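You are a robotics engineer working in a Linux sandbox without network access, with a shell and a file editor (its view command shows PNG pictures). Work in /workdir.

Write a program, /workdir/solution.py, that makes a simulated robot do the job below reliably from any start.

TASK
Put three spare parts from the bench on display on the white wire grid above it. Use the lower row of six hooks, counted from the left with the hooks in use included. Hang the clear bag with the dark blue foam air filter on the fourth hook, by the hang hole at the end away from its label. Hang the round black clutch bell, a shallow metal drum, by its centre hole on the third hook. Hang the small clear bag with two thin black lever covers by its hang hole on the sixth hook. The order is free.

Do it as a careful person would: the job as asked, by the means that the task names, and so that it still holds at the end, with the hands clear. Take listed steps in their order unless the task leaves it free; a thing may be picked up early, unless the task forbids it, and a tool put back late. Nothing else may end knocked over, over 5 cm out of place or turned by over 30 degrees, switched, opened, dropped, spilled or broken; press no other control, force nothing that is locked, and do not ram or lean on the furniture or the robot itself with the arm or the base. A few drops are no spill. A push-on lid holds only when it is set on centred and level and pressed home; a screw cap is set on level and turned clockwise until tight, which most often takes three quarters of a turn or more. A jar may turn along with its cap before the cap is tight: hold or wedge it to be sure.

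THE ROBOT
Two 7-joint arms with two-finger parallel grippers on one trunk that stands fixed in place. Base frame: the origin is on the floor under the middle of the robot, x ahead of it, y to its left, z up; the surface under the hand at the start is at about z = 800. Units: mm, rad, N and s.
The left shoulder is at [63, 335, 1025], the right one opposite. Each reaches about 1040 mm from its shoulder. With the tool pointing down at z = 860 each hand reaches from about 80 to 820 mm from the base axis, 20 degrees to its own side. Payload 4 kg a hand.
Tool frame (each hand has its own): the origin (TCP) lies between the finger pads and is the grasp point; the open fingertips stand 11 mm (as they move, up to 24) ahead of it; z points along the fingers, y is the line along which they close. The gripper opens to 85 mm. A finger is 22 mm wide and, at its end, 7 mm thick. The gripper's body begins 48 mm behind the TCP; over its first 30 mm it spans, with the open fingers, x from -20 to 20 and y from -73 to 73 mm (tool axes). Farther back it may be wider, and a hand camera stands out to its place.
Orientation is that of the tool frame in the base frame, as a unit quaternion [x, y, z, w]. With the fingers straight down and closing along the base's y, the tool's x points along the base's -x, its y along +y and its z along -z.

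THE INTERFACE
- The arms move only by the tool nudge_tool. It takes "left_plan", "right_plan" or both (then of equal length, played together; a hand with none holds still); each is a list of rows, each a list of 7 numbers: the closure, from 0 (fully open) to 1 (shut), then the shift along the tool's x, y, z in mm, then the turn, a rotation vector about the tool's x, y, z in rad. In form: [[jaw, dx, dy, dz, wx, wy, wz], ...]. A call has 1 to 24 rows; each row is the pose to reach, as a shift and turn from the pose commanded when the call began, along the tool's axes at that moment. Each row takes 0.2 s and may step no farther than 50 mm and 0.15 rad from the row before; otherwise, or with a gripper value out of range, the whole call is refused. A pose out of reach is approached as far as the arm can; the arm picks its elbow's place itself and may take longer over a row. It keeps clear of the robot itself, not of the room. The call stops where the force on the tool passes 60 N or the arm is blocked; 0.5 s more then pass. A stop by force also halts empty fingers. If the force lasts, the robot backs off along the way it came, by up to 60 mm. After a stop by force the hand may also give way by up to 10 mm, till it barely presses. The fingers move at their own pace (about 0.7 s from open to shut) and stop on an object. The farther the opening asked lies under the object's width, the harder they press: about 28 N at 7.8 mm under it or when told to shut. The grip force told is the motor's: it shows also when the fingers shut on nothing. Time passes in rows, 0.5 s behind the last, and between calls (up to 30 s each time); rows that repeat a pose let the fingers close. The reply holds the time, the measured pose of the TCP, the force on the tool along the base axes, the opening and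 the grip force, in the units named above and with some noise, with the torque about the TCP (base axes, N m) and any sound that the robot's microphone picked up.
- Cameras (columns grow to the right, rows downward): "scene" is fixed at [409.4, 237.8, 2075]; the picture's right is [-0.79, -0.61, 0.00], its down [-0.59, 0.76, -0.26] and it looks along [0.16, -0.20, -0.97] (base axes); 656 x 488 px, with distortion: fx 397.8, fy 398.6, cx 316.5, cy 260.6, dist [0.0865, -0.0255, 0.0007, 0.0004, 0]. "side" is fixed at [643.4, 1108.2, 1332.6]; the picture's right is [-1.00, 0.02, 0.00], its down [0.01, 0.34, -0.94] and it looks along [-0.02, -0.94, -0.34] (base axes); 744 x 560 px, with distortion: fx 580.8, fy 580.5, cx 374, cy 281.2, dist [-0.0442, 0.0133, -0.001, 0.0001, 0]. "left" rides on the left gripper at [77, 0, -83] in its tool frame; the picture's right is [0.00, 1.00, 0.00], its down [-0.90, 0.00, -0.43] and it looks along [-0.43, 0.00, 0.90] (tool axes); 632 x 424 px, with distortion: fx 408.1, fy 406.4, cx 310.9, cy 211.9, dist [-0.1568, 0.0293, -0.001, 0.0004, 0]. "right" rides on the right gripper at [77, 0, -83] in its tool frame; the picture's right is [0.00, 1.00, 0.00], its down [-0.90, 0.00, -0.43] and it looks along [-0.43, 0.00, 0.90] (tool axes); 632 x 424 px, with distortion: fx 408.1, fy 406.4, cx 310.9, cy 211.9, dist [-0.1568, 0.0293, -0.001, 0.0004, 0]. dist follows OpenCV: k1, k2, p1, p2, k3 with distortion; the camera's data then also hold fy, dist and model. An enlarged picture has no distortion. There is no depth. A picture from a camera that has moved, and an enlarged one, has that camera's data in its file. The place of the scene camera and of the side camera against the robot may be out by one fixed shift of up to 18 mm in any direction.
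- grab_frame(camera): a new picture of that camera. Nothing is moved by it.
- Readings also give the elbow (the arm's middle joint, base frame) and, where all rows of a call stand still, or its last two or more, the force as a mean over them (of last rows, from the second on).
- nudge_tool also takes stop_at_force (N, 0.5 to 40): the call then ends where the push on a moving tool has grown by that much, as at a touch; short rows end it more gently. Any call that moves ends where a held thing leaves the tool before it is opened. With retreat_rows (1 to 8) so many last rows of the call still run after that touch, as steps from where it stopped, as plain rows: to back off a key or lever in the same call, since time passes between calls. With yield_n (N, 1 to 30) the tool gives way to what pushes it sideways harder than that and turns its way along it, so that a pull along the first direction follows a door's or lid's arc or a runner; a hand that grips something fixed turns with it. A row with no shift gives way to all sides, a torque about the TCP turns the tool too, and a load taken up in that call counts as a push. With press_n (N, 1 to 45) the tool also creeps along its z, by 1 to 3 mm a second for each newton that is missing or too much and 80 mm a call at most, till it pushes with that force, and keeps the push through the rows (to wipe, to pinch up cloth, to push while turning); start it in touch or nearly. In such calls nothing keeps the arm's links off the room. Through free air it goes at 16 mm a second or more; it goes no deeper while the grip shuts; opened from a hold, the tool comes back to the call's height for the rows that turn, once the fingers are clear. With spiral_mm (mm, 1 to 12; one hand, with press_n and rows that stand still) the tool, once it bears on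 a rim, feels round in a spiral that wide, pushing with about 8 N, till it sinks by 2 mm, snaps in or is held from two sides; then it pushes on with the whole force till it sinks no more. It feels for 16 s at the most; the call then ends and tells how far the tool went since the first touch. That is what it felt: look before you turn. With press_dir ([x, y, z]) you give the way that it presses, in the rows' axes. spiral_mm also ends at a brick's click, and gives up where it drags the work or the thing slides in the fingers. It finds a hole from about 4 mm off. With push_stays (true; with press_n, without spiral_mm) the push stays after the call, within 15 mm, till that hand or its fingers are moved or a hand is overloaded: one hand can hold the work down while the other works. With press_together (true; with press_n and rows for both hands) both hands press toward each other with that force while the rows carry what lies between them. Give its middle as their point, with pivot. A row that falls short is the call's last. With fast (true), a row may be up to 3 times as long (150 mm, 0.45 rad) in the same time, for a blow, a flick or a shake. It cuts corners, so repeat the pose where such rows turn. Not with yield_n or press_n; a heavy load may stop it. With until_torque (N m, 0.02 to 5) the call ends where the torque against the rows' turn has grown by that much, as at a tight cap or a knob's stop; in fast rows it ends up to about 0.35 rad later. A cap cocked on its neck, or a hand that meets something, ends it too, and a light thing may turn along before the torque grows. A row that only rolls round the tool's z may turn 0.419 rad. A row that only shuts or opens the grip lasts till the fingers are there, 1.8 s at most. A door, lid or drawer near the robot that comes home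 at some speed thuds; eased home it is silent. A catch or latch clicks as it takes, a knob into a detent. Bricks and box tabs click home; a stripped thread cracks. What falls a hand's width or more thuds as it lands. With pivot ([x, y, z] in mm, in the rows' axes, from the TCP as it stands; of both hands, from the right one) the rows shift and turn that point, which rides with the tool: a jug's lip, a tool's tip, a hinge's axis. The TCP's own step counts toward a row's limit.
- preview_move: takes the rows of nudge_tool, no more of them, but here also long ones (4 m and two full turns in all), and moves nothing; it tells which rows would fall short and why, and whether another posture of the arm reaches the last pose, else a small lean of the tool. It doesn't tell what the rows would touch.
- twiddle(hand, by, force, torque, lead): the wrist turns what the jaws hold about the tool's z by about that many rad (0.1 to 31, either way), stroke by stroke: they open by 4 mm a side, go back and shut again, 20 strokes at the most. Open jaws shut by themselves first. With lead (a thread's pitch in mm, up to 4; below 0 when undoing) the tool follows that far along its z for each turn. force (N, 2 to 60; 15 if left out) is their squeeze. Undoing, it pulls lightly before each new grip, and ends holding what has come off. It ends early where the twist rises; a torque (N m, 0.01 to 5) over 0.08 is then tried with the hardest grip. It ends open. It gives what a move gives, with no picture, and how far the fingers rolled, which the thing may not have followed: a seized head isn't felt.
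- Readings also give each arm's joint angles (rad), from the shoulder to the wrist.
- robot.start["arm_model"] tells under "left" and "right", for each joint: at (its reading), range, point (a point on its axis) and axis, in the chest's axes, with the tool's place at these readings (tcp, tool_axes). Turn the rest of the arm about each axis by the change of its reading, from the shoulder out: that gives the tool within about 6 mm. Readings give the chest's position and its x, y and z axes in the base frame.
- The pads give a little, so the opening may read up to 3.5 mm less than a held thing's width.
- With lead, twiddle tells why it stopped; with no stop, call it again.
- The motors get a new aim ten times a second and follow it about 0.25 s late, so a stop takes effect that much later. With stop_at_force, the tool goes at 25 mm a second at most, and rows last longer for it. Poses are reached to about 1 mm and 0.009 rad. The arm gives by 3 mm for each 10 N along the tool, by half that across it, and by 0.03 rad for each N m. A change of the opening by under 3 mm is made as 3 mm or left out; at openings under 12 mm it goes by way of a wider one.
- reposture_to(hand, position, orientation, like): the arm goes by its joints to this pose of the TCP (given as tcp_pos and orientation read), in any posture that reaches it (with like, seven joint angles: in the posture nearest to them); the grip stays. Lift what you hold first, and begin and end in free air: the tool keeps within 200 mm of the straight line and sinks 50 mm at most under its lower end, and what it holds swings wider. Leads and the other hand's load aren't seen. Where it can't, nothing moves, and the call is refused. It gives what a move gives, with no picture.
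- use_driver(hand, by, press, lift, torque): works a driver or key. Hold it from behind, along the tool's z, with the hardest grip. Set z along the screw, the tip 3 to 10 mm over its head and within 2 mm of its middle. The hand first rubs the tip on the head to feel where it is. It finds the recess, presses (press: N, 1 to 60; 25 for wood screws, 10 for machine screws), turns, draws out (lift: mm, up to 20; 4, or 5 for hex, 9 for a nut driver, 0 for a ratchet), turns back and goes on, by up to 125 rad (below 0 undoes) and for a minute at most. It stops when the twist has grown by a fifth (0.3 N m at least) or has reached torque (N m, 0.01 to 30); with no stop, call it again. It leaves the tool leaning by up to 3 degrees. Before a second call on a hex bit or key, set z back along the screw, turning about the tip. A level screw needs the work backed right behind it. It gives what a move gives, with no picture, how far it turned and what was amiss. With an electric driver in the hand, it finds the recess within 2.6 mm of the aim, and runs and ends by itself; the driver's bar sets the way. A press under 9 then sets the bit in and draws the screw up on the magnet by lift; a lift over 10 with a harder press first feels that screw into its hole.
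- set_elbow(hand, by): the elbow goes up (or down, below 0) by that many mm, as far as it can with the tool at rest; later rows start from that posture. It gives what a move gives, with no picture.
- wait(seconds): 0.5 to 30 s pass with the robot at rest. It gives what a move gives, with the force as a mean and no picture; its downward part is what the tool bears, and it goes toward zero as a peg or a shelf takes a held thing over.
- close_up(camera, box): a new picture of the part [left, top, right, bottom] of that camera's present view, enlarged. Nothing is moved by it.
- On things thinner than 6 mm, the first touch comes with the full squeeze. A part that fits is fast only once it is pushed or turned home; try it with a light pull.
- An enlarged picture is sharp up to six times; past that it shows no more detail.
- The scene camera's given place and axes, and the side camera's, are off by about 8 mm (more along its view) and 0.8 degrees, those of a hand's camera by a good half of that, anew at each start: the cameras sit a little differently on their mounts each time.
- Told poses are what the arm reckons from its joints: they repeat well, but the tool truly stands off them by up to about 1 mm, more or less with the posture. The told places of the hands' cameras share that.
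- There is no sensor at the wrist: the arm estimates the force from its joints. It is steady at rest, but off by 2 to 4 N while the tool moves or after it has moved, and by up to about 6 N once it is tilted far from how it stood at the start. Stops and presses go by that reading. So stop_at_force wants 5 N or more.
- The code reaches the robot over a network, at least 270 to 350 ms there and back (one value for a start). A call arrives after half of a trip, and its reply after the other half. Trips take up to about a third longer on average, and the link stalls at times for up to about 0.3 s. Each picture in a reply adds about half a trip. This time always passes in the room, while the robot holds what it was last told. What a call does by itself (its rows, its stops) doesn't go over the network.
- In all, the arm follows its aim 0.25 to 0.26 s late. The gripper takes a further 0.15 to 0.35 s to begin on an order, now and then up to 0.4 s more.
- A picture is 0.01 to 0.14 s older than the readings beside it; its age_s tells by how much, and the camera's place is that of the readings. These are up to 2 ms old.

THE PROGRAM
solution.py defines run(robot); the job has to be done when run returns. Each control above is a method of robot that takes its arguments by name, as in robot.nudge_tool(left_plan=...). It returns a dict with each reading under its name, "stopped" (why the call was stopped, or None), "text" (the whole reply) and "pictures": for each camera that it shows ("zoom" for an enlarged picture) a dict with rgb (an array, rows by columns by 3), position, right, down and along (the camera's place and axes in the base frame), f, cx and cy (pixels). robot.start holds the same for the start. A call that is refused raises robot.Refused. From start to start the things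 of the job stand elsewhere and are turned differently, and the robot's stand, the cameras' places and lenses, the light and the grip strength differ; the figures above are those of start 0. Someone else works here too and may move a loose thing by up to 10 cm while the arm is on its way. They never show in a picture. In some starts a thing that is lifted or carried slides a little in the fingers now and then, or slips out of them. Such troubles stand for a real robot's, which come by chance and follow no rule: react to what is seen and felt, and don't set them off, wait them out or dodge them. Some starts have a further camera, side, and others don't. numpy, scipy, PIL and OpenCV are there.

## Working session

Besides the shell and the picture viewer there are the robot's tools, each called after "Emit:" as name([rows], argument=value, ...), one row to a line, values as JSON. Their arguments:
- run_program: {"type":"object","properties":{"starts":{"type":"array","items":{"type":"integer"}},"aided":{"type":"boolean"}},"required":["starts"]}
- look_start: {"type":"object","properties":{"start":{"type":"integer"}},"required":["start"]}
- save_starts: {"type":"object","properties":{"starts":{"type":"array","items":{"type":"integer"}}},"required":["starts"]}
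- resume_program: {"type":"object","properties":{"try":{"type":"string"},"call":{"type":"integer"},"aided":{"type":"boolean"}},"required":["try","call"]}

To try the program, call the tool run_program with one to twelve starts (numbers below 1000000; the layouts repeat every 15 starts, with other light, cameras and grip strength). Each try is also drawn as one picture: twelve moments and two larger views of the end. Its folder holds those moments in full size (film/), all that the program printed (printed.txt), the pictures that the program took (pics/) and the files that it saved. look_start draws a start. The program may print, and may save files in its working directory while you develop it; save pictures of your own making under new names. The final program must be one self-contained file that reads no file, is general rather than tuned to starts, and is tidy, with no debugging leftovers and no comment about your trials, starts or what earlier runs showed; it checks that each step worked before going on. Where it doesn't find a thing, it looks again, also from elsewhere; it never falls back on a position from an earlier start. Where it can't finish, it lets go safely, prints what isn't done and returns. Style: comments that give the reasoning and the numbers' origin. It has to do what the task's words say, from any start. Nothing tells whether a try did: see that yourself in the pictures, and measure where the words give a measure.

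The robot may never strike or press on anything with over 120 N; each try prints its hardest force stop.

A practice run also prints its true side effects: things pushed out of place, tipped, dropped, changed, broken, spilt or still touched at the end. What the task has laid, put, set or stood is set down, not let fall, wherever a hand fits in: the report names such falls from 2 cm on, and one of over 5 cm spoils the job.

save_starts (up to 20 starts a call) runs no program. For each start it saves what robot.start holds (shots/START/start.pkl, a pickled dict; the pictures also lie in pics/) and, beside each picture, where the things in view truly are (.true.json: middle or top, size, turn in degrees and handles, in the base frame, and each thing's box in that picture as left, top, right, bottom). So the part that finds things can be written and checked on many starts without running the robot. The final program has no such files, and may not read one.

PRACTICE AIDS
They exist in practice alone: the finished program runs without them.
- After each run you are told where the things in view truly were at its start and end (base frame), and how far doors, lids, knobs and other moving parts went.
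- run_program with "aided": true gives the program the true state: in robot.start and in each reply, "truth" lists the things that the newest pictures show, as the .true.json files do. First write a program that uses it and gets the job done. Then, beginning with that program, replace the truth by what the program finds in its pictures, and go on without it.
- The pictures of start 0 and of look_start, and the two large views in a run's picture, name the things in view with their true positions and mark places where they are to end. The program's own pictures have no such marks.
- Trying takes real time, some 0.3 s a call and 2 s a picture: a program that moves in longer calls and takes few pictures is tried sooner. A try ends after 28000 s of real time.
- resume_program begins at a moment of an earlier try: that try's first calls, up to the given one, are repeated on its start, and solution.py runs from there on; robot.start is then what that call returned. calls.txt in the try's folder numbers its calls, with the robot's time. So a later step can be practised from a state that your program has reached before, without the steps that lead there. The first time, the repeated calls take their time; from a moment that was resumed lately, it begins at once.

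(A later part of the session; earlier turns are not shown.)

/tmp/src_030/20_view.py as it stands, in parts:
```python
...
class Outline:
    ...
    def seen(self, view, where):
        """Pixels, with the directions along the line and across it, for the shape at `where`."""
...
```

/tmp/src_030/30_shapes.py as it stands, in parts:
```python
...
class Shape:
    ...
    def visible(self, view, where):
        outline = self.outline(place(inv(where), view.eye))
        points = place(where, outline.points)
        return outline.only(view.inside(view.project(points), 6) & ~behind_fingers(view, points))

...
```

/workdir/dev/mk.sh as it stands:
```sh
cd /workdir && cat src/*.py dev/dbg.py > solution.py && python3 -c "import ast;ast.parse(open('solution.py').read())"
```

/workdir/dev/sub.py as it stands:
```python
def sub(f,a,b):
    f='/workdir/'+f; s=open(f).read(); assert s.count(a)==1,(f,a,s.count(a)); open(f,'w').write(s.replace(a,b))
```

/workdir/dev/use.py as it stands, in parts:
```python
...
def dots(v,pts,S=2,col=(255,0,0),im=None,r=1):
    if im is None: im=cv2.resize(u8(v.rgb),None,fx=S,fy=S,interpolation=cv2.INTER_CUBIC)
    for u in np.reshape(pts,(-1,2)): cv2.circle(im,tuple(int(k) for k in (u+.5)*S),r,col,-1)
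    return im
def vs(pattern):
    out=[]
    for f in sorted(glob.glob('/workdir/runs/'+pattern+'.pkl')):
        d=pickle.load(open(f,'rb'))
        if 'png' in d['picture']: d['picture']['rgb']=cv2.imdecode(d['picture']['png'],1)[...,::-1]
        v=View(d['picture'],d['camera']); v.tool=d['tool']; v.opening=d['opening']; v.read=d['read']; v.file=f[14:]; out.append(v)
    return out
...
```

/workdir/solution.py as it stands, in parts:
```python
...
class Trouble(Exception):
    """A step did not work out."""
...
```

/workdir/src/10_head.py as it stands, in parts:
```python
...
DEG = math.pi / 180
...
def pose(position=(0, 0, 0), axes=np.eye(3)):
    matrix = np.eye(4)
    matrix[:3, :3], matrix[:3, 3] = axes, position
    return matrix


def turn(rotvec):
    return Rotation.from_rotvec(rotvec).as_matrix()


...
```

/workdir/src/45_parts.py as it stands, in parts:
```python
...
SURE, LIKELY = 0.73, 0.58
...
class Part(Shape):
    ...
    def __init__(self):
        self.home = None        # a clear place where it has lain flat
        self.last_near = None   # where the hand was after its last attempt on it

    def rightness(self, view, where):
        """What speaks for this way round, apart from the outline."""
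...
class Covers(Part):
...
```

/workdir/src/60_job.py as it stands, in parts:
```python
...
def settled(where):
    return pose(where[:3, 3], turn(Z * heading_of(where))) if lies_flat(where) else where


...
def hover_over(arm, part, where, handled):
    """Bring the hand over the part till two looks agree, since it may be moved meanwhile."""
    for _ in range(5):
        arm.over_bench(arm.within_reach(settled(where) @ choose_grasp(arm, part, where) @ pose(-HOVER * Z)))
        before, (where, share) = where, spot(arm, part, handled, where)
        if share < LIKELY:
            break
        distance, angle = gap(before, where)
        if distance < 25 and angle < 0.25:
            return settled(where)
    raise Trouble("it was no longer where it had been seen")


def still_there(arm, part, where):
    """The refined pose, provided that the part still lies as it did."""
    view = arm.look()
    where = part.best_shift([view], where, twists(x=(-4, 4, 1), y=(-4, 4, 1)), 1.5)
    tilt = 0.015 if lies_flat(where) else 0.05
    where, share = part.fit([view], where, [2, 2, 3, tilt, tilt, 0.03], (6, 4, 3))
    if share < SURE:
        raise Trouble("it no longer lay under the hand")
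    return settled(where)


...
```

Emit:
run_program(starts=[212,203,206], aided=true)

```text
start 212: the program ran to its end; ended at 1550 s after 540 calls; force stops 0; side effects: none; picture: runs/036_start212/film.png
truly, at the start (base frame, mm): air filter pack middle [625.0, 360.0, 808.0], turned -90.0 degrees; fourth lower bench hook top [1030.0, 125.0, 1130.0], turned -90.0 degrees; clutch bell middle [401.0, 407.0, 812.0], turned -115.0 degrees; third lower bench hook top [1030.0, 275.0, 1130.0], turned -90.0 degrees; lever cover pack middle [371.0, 181.0, 808.0], turned -10.0 degrees; sixth lower bench hook top [1030.0, -175.0, 1130.0], turned -90.0 degrees
truly, at the end (base frame, mm): air filter pack middle [625.0, 360.0, 808.0], turned -90.0 degrees; fourth lower bench hook top [1030.0, 125.0, 1130.0], turned -90.0 degrees; clutch bell middle [1012.0, 275.0, 1123.0], turned -90.0 degrees; third lower bench hook top [1030.0, 275.0, 1130.0], turned -90.0 degrees; lever cover pack middle [832.0, -65.0, 814.0], turned 145.0 degrees; sixth lower bench hook top [1030.0, -175.0, 1130.0], turned -90.0 degrees; front brake pad pack middle [636.0, 506.0, 805.0], turned -87.0 degrees; blackened bulb middle [700.0, -497.0, 832.0], turned 180.0 degrees; indicator bulb middle [700.0, -462.0, 832.0], turned 180.0 degrees; indicator bulb middle [700.0, -427.0, 832.0], turned 180.0 degrees; bearing pack middle [628.0, 659.0, 806.0], turned -93.0 degrees; bulb rack middle [700.0, -480.0, 812.0], turned 180.0 degrees
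truly, parts that move: plugs drawer slides from 0 (shut) to 330 (open) mm: 0 at the start, 0 to 0 on the way, 0 at the end; sundries drawer slides from 0 (shut) to 330 (open) mm: 0 at the start, 0 to 0 on the way, 0 at the end; tester power switch turns from -12 (shut) to 12 (open) degrees: -12 at the start, -12 to -12 on the way, -12 at the end; degreaser spray bottle trigger turns from 0 (shut) to 20 (open) degrees: -0 at the start, -0 to -0 on the way, -0 at the end; test button slides from 0 (shut) to 4 (open) mm: -0 at the start, -0 to -0 on the way, -0 at the end; brakes drawer slides from 0 (shut) to 330 (open) mm: 0 at the start, 0 to 0 on the way, 0 at the end
the clutch bell: harness
the clutch bell: it has to be drawn nearer first
the clutch bell: it has to be fetched back first
the clutch bell: seen hanging on hook 3
the bag of lever covers: harness
the bag of lever covers: it has to be drawn nearer first
the bag of lever covers: it has to be drawn nearer first
the bag of lever covers: it no longer lay under the hand
the bag of lever covers: it no longer lay under the hand
the bag of lever covers: it no longer lay under the hand
the bag of lever covers: it no longer lay under the hand
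the bag of lever covers: it no longer lay under the hand
the bag of lever covers: it no longer lay under the hand
the bag of lever covers: it no longer lay under the hand
the bag of lever covers: it no longer lay under the hand
the bag of lever covers: it no longer lay under the hand
the bag of lever covers: it no longer lay under the hand
the bag of lever covers: it no longer lay under the hand
the bag of lever covers: it no longer lay under the hand
the bag of lever covers: it kept getting away
the bag of lever covers: it no longer lay under the hand
the bag of lever covers: it no longer lay under the hand
the bag of lever covers: it no longer lay under the hand
the bag of lever covers: it no longer lay under the hand
the bag of lever covers: it no longer lay under the hand
the bag of lever covers: it no longer lay under the hand
the bag of lever covers: it no longer lay under the hand
the bag of lever covers: it no longer lay under the hand
the bag of lever covers: it no longer lay under the hand
the bag of lever covers: it no longer lay under the hand
the bag of lever covers: it no longer lay under the hand
the bag of lever covers: it no longer lay under the hand
the bag of lever covers: it no longer lay under the hand
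the bag of lever covers: it no longer lay under the hand
the bag of lever covers: it no longer lay under the hand
the bag of lever covers: it kept getting away
NOT DONE: the bag of lever covers is not on hook 6

start 203: the program ran to its end; ended at 849 s after 348 calls; force stops 0; side effects: yellow cloth hook tipped; yellow cloth was pushed out of place; picture: runs/036_start203/film.png
truly, at the start (base frame, mm): air filter pack middle [520.0, 360.0, 808.0], turned -90.0 degrees; fourth lower bench hook top [980.0, 125.0, 1130.0], turned -90.0 degrees; clutch bell middle [312.0, 379.0, 812.0], turned 71.0 degrees; third lower bench hook top [980.0, 275.0, 1130.0], turned -90.0 degrees; lever cover pack middle [430.0, 44.0, 808.0], turned 169.0 degrees; sixth lower bench hook top [980.0, -175.0, 1130.0], turned -90.0 degrees
truly, at the end (base frame, mm): air filter pack middle [520.0, 360.0, 808.0], turned -90.0 degrees; fourth lower bench hook top [980.0, 125.0, 1130.0], turned -90.0 degrees; clutch bell middle [961.0, 275.0, 1123.0], turned 90.0 degrees; third lower bench hook top [980.0, 275.0, 1130.0], turned -90.0 degrees; lever cover pack middle [965.0, -175.0, 1065.0], turned -90.0 degrees; sixth lower bench hook top [980.0, -175.0, 1130.0], turned -90.0 degrees; front brake pad pack middle [531.0, 506.0, 805.0], turned -87.0 degrees; bearing pack middle [523.0, 659.0, 806.0], turned -93.0 degrees; blackened bulb middle [650.0, -496.0, 832.0], turned 180.0 degrees; indicator bulb middle [650.0, -461.0, 832.0], turned 180.0 degrees; indicator bulb middle [650.0, -426.0, 832.0], turned 180.0 degrees; bulb rack middle [650.0, -480.0, 812.0], turned 180.0 degrees; 743 drive belt pack middle [561.0, 211.0, 811.0], turned -83.0 degrees
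truly, parts that move: plugs drawer slides from 0 (shut) to 330 (open) mm: 0 at the start, 0 to 0 on the way, 0 at the end; sundries drawer slides from 0 (shut) to 330 (open) mm: 0 at the start, 0 to 0 on the way, 0 at the end; tester power switch turns from -12 (shut) to 12 (open) degrees: -12 at the start, -12 to -12 on the way, -12 at the end; degreaser spray bottle trigger turns from 0 (shut) to 20 (open) degrees: -0 at the start, -0 to -0 on the way, -0 at the end; test button slides from 0 (shut) to 4 (open) mm: -0 at the start, -0 to -0 on the way, -0 at the end
the clutch bell: harness
the clutch bell: it has to be drawn nearer first
the clutch bell: it has to be fetched back first
the clutch bell: it has to be fetched back first
the clutch bell: seen hanging on hook 3
the bag of lever covers: it was not in the fingers
the bag of lever covers: harness
the bag of lever covers: it has to be drawn nearer first
the bag of lever covers: it has to be drawn nearer first
the bag of lever covers: it has to be drawn nearer first
the bag of lever covers: it has to be drawn nearer first
the bag of lever covers: it has to be fetched back first
the bag of lever covers: seen hanging on hook 6

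start 206: the program ran to its end; ended at 713 s after 298 calls; force stops 0; side effects: none; picture: runs/036_start206/film.png
truly, at the start (base frame, mm): air filter pack middle [524.0, 310.0, 808.0], turned -90.0 degrees; fourth lower bench hook top [980.0, 75.0, 1130.0], turned -90.0 degrees; clutch bell middle [317.0, 320.0, 812.0], turned -47.0 degrees; third lower bench hook top [980.0, 225.0, 1130.0], turned -90.0 degrees; lever cover pack middle [353.0, 116.0, 808.0], turned -33.0 degrees; sixth lower bench hook top [980.0, -225.0, 1130.0], turned -90.0 degrees
truly, at the end (base frame, mm): air filter pack middle [524.0, 310.0, 808.0], turned -90.0 degrees; fourth lower bench hook top [980.0, 75.0, 1130.0], turned -90.0 degrees; clutch bell middle [961.0, 225.0, 1123.0], turned -90.0 degrees; third lower bench hook top [980.0, 225.0, 1130.0], turned -90.0 degrees; lever cover pack middle [965.0, -225.0, 1065.0], turned -90.0 degrees; sixth lower bench hook top [980.0, -225.0, 1130.0], turned -90.0 degrees; front brake pad pack middle [535.0, 456.0, 805.0], turned -87.0 degrees; bearing pack middle [527.0, 609.0, 806.0], turned -93.0 degrees; indicator bulb middle [650.0, -476.0, 832.0], turned 180.0 degrees; indicator bulb middle [650.0, -511.0, 832.0], turned 180.0 degrees; blackened bulb middle [650.0, -546.0, 832.0], turned 180.0 degrees; bulb rack middle [650.0, -530.0, 812.0], turned 180.0 degrees; stock slip pad middle [503.0, 780.0, 804.0], turned -87.0 degrees
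truly, parts that move: plugs drawer slides from 0 (shut) to 330 (open) mm: 0 at the start, 0 to 0 on the way, 0 at the end; sundries drawer slides from 0 (shut) to 330 (open) mm: 0 at the start, 0 to 0 on the way, 0 at the end; degreaser spray bottle trigger turns from 0 (shut) to 20 (open) degrees: -0 at the start, -0 to -0 on the way, -0 at the end; tester power switch turns from -12 (shut) to 12 (open) degrees: -12 at the start, -12 to -12 on the way, -12 at the end; test button slides from 0 (shut) to 4 (open) mm: -0 at the start, -0 to -0 on the way, -0 at the end
the clutch bell: harness
the clutch bell: it has to be drawn nearer first
the clutch bell: it has to be fetched back first
the clutch bell: seen hanging on hook 3
the bag of lever covers: it slid toward the fingertips
the bag of lever covers: harness
the bag of lever covers: it has to be drawn nearer first
the bag of lever covers: it has to be drawn nearer first
the bag of lever covers: it has to be fetched back first
the bag of lever covers: seen hanging on hook 6
```

```bash
cd /workdir; grep -n -B3 "EXC still_there" runs/036_start212/log.txt | head -30; grep -n "= spot\|= hover_over" runs/036_start212/log.txt | tail -8; ls runs/036_start212/*still_there* | tail -3
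```

```text
745-  . r t 544.1 [843.1 -72.5 866.4] e [ 0.2 -0.3  0.9] F [0.9, 0.4, 0.8] w 51.8 q -0.12 1.37 -1.00 0.57 0.29 0.98 0.76  
746-   pic v086_Covers_still_there
747-   fit Covers [832.6 -64.7 812.4][ -11.8   15.1 -124.6] share 0.63 moved [-1.1 -0.3 -0.5][-2.  -1.9 -0.3]
748:   EXC still_there Trouble('it no longer lay under the hand')
--
838-  . r t 582.0 [843.4 -72.9 866.6] e [ 0.1 -0.5 -0.6] F [0.5, -1.2, -0.6] w 51.8 q -0.12 1.37 -0.98 0.55 0.27 0.99 0.77  
839-   pic v091_Covers_still_there
840-   fit Covers [832.7 -64.8 812.6][ -11.7   14.4 -124.6] share 0.63 moved [-1.3 -0.4 -0.6][-1.3 -2.  -0.3]
841:   EXC still_there Trouble('it no longer lay under the hand')
--
931-  . r t 618.6 [843.3 -72.5 866.7] e [-0.3  0.8 -0.3] F [0.7, -0.3, 0.8] w 51.8 q -0.12 1.37 -0.99 0.56 0.27 0.99 0.77  
932-   pic v096_Covers_still_there
933-   fit Covers [832.5 -64.4 812.3][ -12.    15.  -124.6] share 0.67 moved [-2.2  0.4 -1. ][-1.9 -2.1 -0.3]
934:   EXC still_there Trouble('it no longer lay under the hand')
--
1024-  . r t 655.5 [843.4 -72.3 866.7] e [ 0.4 -0.1 -0.5] F [2.7, -1.2, -0.6] w 51.8 q -0.11 1.37 -0.98 0.55 0.28 0.99 0.77  
1025-   pic v101_Covers_still_there
1026-   fit Covers [832.8 -64.7 812.8][ -11.9   14.5 -124.6] share 0.64 moved [-0.9 -0.2 -0.4][-1.6 -2.1 -0.3]
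1027:   EXC still_there Trouble('it no longer lay under the hand')
--
1117-  . r t 693.3 [843.1 -72.3 866.6] e [-0.2  0.8 -0.6] F [1.6, -0.4, 0.2] w 51.8 q -0.12 1.37 -1.00 0.56 0.29 0.98 0.76  
1118-   pic v106_Covers_still_there
1119-   fit Covers [832.4 -64.7 812.6][ -11.1   13.9 -124.7] share 0.61 moved [-0.9 -0.4 -0.5][-0.9 -1.7 -0.2]
1120:   EXC still_there Trouble('it no longer lay under the hand')
--
1210-  . r t 731.0 [843.3 -72.3 866.6] e [-0.   0.3  0.3] F [2.2, 0.5, 1.7] w 51.8 q -0.12 1.37 -0.99 0.56 0.28 0.99 0.76  
1211-   pic v111_Covers_still_there
1212-   fit Covers [832.8 -64.6 812.7][ -11.6   14.5 -124.6] share 0.63 moved [-1.1 -0.4 -0.5][-1.6 -1.8 -0.3]
1213:   EXC still_there Trouble('it no longer lay under the hand')
--
2994:  = spot ([832.5 -65.8 812.7][  -8.6   13.6 -124.8], 0.747) TRUE [832.0, -65.0, 814.0] yaw 235.0 tilt 14 cpu 5.8
2995: = hover_over [832.5 -65.8 812.7][  -8.6   13.6 -124.8] TRUE [832.0, -65.0, 814.0] yaw 235.0 tilt 14 cpu 5.8
3035:  = spot ([833.5 -65.9 810.8][  -6.    11.9 -124.8], 0.852) TRUE [832.0, -65.0, 814.0] yaw 235.0 tilt 14 cpu 3.7
3081:  = spot ([832.3 -65.9 813.5][  -8.7   13.9 -124.7], 0.761) TRUE [832.0, -65.0, 814.0] yaw 235.0 tilt 14 cpu 5.5
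3082: = hover_over [832.3 -65.9 813.5][  -8.7   13.9 -124.7] TRUE [832.0, -65.0, 814.0] yaw 235.0 tilt 14 cpu 5.5
3128:  = spot ([833.5 -65.5 810.6][  -5.8   11.8 -124.8], 0.846) TRUE [832.0, -65.0, 814.0] yaw 235.0 tilt 14 cpu 4.4
3174:  = spot ([832.6 -65.7 813.2][  -8.7   13.9 -124.7], 0.734) TRUE [832.0, -65.0, 814.0] yaw 235.0 tilt 14 cpu 5.7
3175: = hover_over [832.6 -65.7 813.2][  -8.7   13.9 -124.7] TRUE [832.0, -65.0, 814.0] yaw 235.0 tilt 14 cpu 5.7
runs/036_start212/v212_Covers_still_there.pkl
runs/036_start212/v217_Covers_still_there.pkl
runs/036_start212/v222_Covers_still_there.pkl
```

```bash
cd /workdir; cat > /tmp/t1.py <<'E'
exec(open('/workdir/dev/use.py').read())
v=vs('036_start212/v086*')[0]
p=Covers()
w=pose([832.6,-64.7,812.4],turn(np.array([-11.8,15.1,-124.6])*DEG))
im=dots(v,p.visible(v,w).seen(v,w)[0])
cv2.imwrite('/tmp/b.png',im[...,::-1])
E
python3 /tmp/t1.py; grep -h -B1 "still_there" runs/030_*/log.txt | grep " fit " | awk '{for(i=1;i<=NF;i++) if($i=="share") print $2,$(i+1)}' | sort | uniq -c | awk '{printf "%s:%s×%s  ",$2,$3,$1}'
```

```text
Bell:0.89×2  Bell:0.92×1  Bell:0.94×1  Bell:0.97×3  Bell:0.99×3  Bell:1.00×12  Covers:0.88×1  Covers:0.91×2  Covers:0.92×1  Covers:0.93×2  Covers:0.94×1  Covers:0.95×7  Covers:0.96×2  Covers:0.97×4  Covers:0.98×6  Covers:0.99×4  Filter:0.10×1  Filter:0.21×1  Filter:0.30×1  Filter:0.85×1  Filter:0.88×1  Filter:0.89×2  Filter:0.90×1  Filter:0.91×2  Filter:0.92×3  Filter:0.93×2  Filter:0.95×1  Filter:0.96×2  Filter:0.97×4  Filter:0.98×5  
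```

View /tmp/b.png

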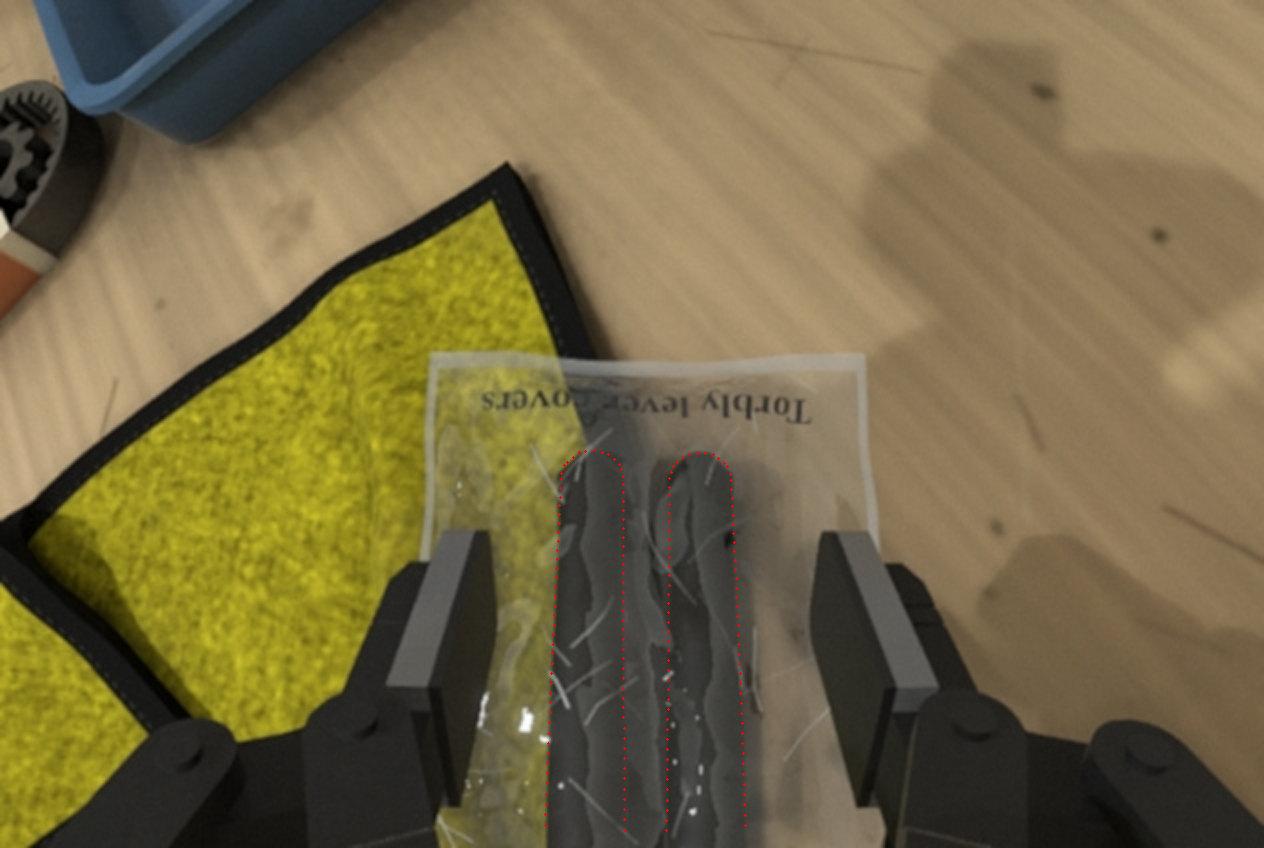

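```bash
cd /workdir; python3 - <<'E'
exec(open('dev/sub.py').read())
sub('src/45_parts.py','''        self.last_near = None   # where the hand was after its last attempt on it
''','''        self.last_near = None   # where the hand was after its last attempt on it
        self.standard = SURE    # how well it has to match where it now lies
''')
sub('src/60_job.py','''        if distance < 25 and angle < 0.25:
            return settled(where)
''','''        if distance < 25 and angle < 0.25:
            # What shows faintly on a dark ground shows fainter still when the fingers hide a part of it.
            part.standard = np.clip(share - 0.17, LIKELY, SURE)
            return settled(where)
''')
sub('src/60_job.py','''    if share < SURE:
        raise Trouble("it no longer lay under the hand")''','''    if share < part.standard:
        raise Trouble("it no longer lay under the hand")''')
E
cat src/*.py dev/dbg.py dev/drop2.py > solution.py
```

```text
(no output)
```

Emit:
run_program(starts=[212], aided=true)

```text
start 212: the program ran to its end; ended at 639 s after 278 calls; force stops 0; side effects: none; picture: runs/037_start212/film.png
truly, at the start (base frame, mm): air filter pack middle [625.0, 360.0, 808.0], turned -90.0 degrees; fourth lower bench hook top [1030.0, 125.0, 1130.0], turned -90.0 degrees; clutch bell middle [401.0, 407.0, 812.0], turned -115.0 degrees; third lower bench hook top [1030.0, 275.0, 1130.0], turned -90.0 degrees; lever cover pack middle [371.0, 181.0, 808.0], turned -10.0 degrees; sixth lower bench hook top [1030.0, -175.0, 1130.0], turned -90.0 degrees
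truly, at the end (base frame, mm): air filter pack middle [625.0, 360.0, 808.0], turned -90.0 degrees; fourth lower bench hook top [1030.0, 125.0, 1130.0], turned -90.0 degrees; clutch bell middle [1011.0, 275.0, 1123.0], turned -90.0 degrees; third lower bench hook top [1030.0, 275.0, 1130.0], turned -90.0 degrees; lever cover pack middle [1015.0, -175.0, 1065.0], turned -90.0 degrees; sixth lower bench hook top [1030.0, -175.0, 1130.0], turned -90.0 degrees; front brake pad pack middle [636.0, 506.0, 805.0], turned -87.0 degrees; blackened bulb middle [700.0, -497.0, 832.0], turned 180.0 degrees; indicator bulb middle [700.0, -462.0, 832.0], turned 180.0 degrees; indicator bulb middle [700.0, -427.0, 832.0], turned 180.0 degrees; bearing pack middle [628.0, 659.0, 806.0], turned -93.0 degrees; bulb rack middle [700.0, -480.0, 812.0], turned 180.0 degrees
truly, parts that move: plugs drawer slides from 0 (shut) to 330 (open) mm: 0 at the start, 0 to 0 on the way, 0 at the end; sundries drawer slides from 0 (shut) to 330 (open) mm: 0 at the start, 0 to 0 on the way, 0 at the end; tester power switch turns from -12 (shut) to 12 (open) degrees: -12 at the start, -12 to -12 on the way, -12 at the end; degreaser spray bottle trigger turns from 0 (shut) to 20 (open) degrees: -0 at the start, -0 to -0 on the way, -0 at the end; test button slides from 0 (shut) to 4 (open) mm: -0 at the start, -0 to -0 on the way, -0 at the end; brakes drawer slides from 0 (shut) to 330 (open) mm: 0 at the start, 0 to 0 on the way, 0 at the end
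the clutch bell: harness
the clutch bell: it has to be drawn nearer first
the clutch bell: it has to be fetched back first
the clutch bell: seen hanging on hook 3
the bag of lever covers: harness
the bag of lever covers: it has to be drawn nearer first
the bag of lever covers: it has to be drawn nearer first
the bag of lever covers: it has to be fetched back first
the bag of lever covers: seen hanging on hook 6
```

```bash
cd /workdir; rm -rf /tmp/src_037; cp -r src /tmp/src_037; sh dev/mk.sh; cat dev/stats.py; df -h /workdir | tail -1; du -sh runs
```

```text
import re,sys,glob,numpy as np
np.set_printoptions(linewidth=220,suppress=True,precision=1)
for pat in sys.argv[1:]:
  for d in sorted(glob.glob(f'/workdir/runs/{pat}'),key=lambda s:int(s.split('start')[1])):
    out=[];part=None;cur=None;fit=None
    for l in open(d+'/log.txt'):
        m=re.search(r'pic v\d+_(\w+?)_(\w+)',l)
        if m:
            if m[1]!=part and m[1] in('Filter','Bell','Covers'): part=m[1]; cur=dict(n=part[0],holes=[],thr=[],exc=[],ms=1,q6=9,F=0); out.append(cur)
        if not cur: continue
        m=re.search(r'fit (\w+) .*share (\S+)',l)
        if m:
            fit=float(m[2]) if m[1]=='Hook' or fit is None else max(fit,float(m[2]))
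            if m[1]=='Hook': cur.setdefault('hook',[]).append(fit)
        if ' pic ' in l: fit=None
        if re.search(r'= (see_in_hand|still_there|hangs True)',l) and fit is not None: cur['ms']=min(cur['ms'],fit)
        m=re.search(r'= see_in_hand \[(.*?)\]',l)
        if m:
            h=np.array(m[1].split(),float)[[0,2]]
            if not cur['holes'] or np.abs(h-cur['holes'][-1]).max()>1: cur['holes'].append(h)
        m=re.search(r'^   = wire_in_hole \((\S+), (\S+)\)',l)
        if m: cur['thr'].append(f'{float(m[1]):.1f}/{float(m[2]):.0f}')
        m=re.search(r'F \[(.*?)\] w \S+ q ((?:\S+ ){7})',l)
        if m: cur['q6']=min(cur['q6'],abs(float(m[2].split()[5]))); cur['F']=max(cur['F'],np.linalg.norm(np.array(m[1].split(','),float)))
        if 'left the tool' in l: m=re.search(r'\[(.*?)\] e \[(.*?)\]',l); cur['exc'].append('DROP'+str((np.array(m[1].split(),float)+np.array(m[2].split(),float)).round()))
        elif 'stopped' in l and float(re.search(r't \S+ \[(.*?)\]',l)[1].split()[2])>900: cur['exc'].append('STOP'+re.search(r'e (\[.*?\])',l)[1])
        if 'EXC still' in l: cur['exc'].append('moved')
        if 'REFUSED' in l: cur['exc'].append('REFUSED')
        if 'EXC pick' in l and 'slid' in l: cur['exc'].append('slid')
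        if 'EXC see_in' in l and 'clearly' in l: cur['exc'].append('unclear')
        if 'EXC thread' in l and 'over the hook' in l: cur['exc'].append('MISS')
    print(d.split('/')[-1][4:],' | '.join(f"{c['n']} h{','.join(map(str,c.get('hook',[])))} s{c['ms']} q{c['q6']} F{c['F']:.0f} {''.join(map(str,c['holes']))} {' '.join(c['thr'])} {' '.join(c['exc'])}".replace('  ',' ') for c in out))
/dev/vda        252G  7.7G   74G  10% /
6.2G	runs
```

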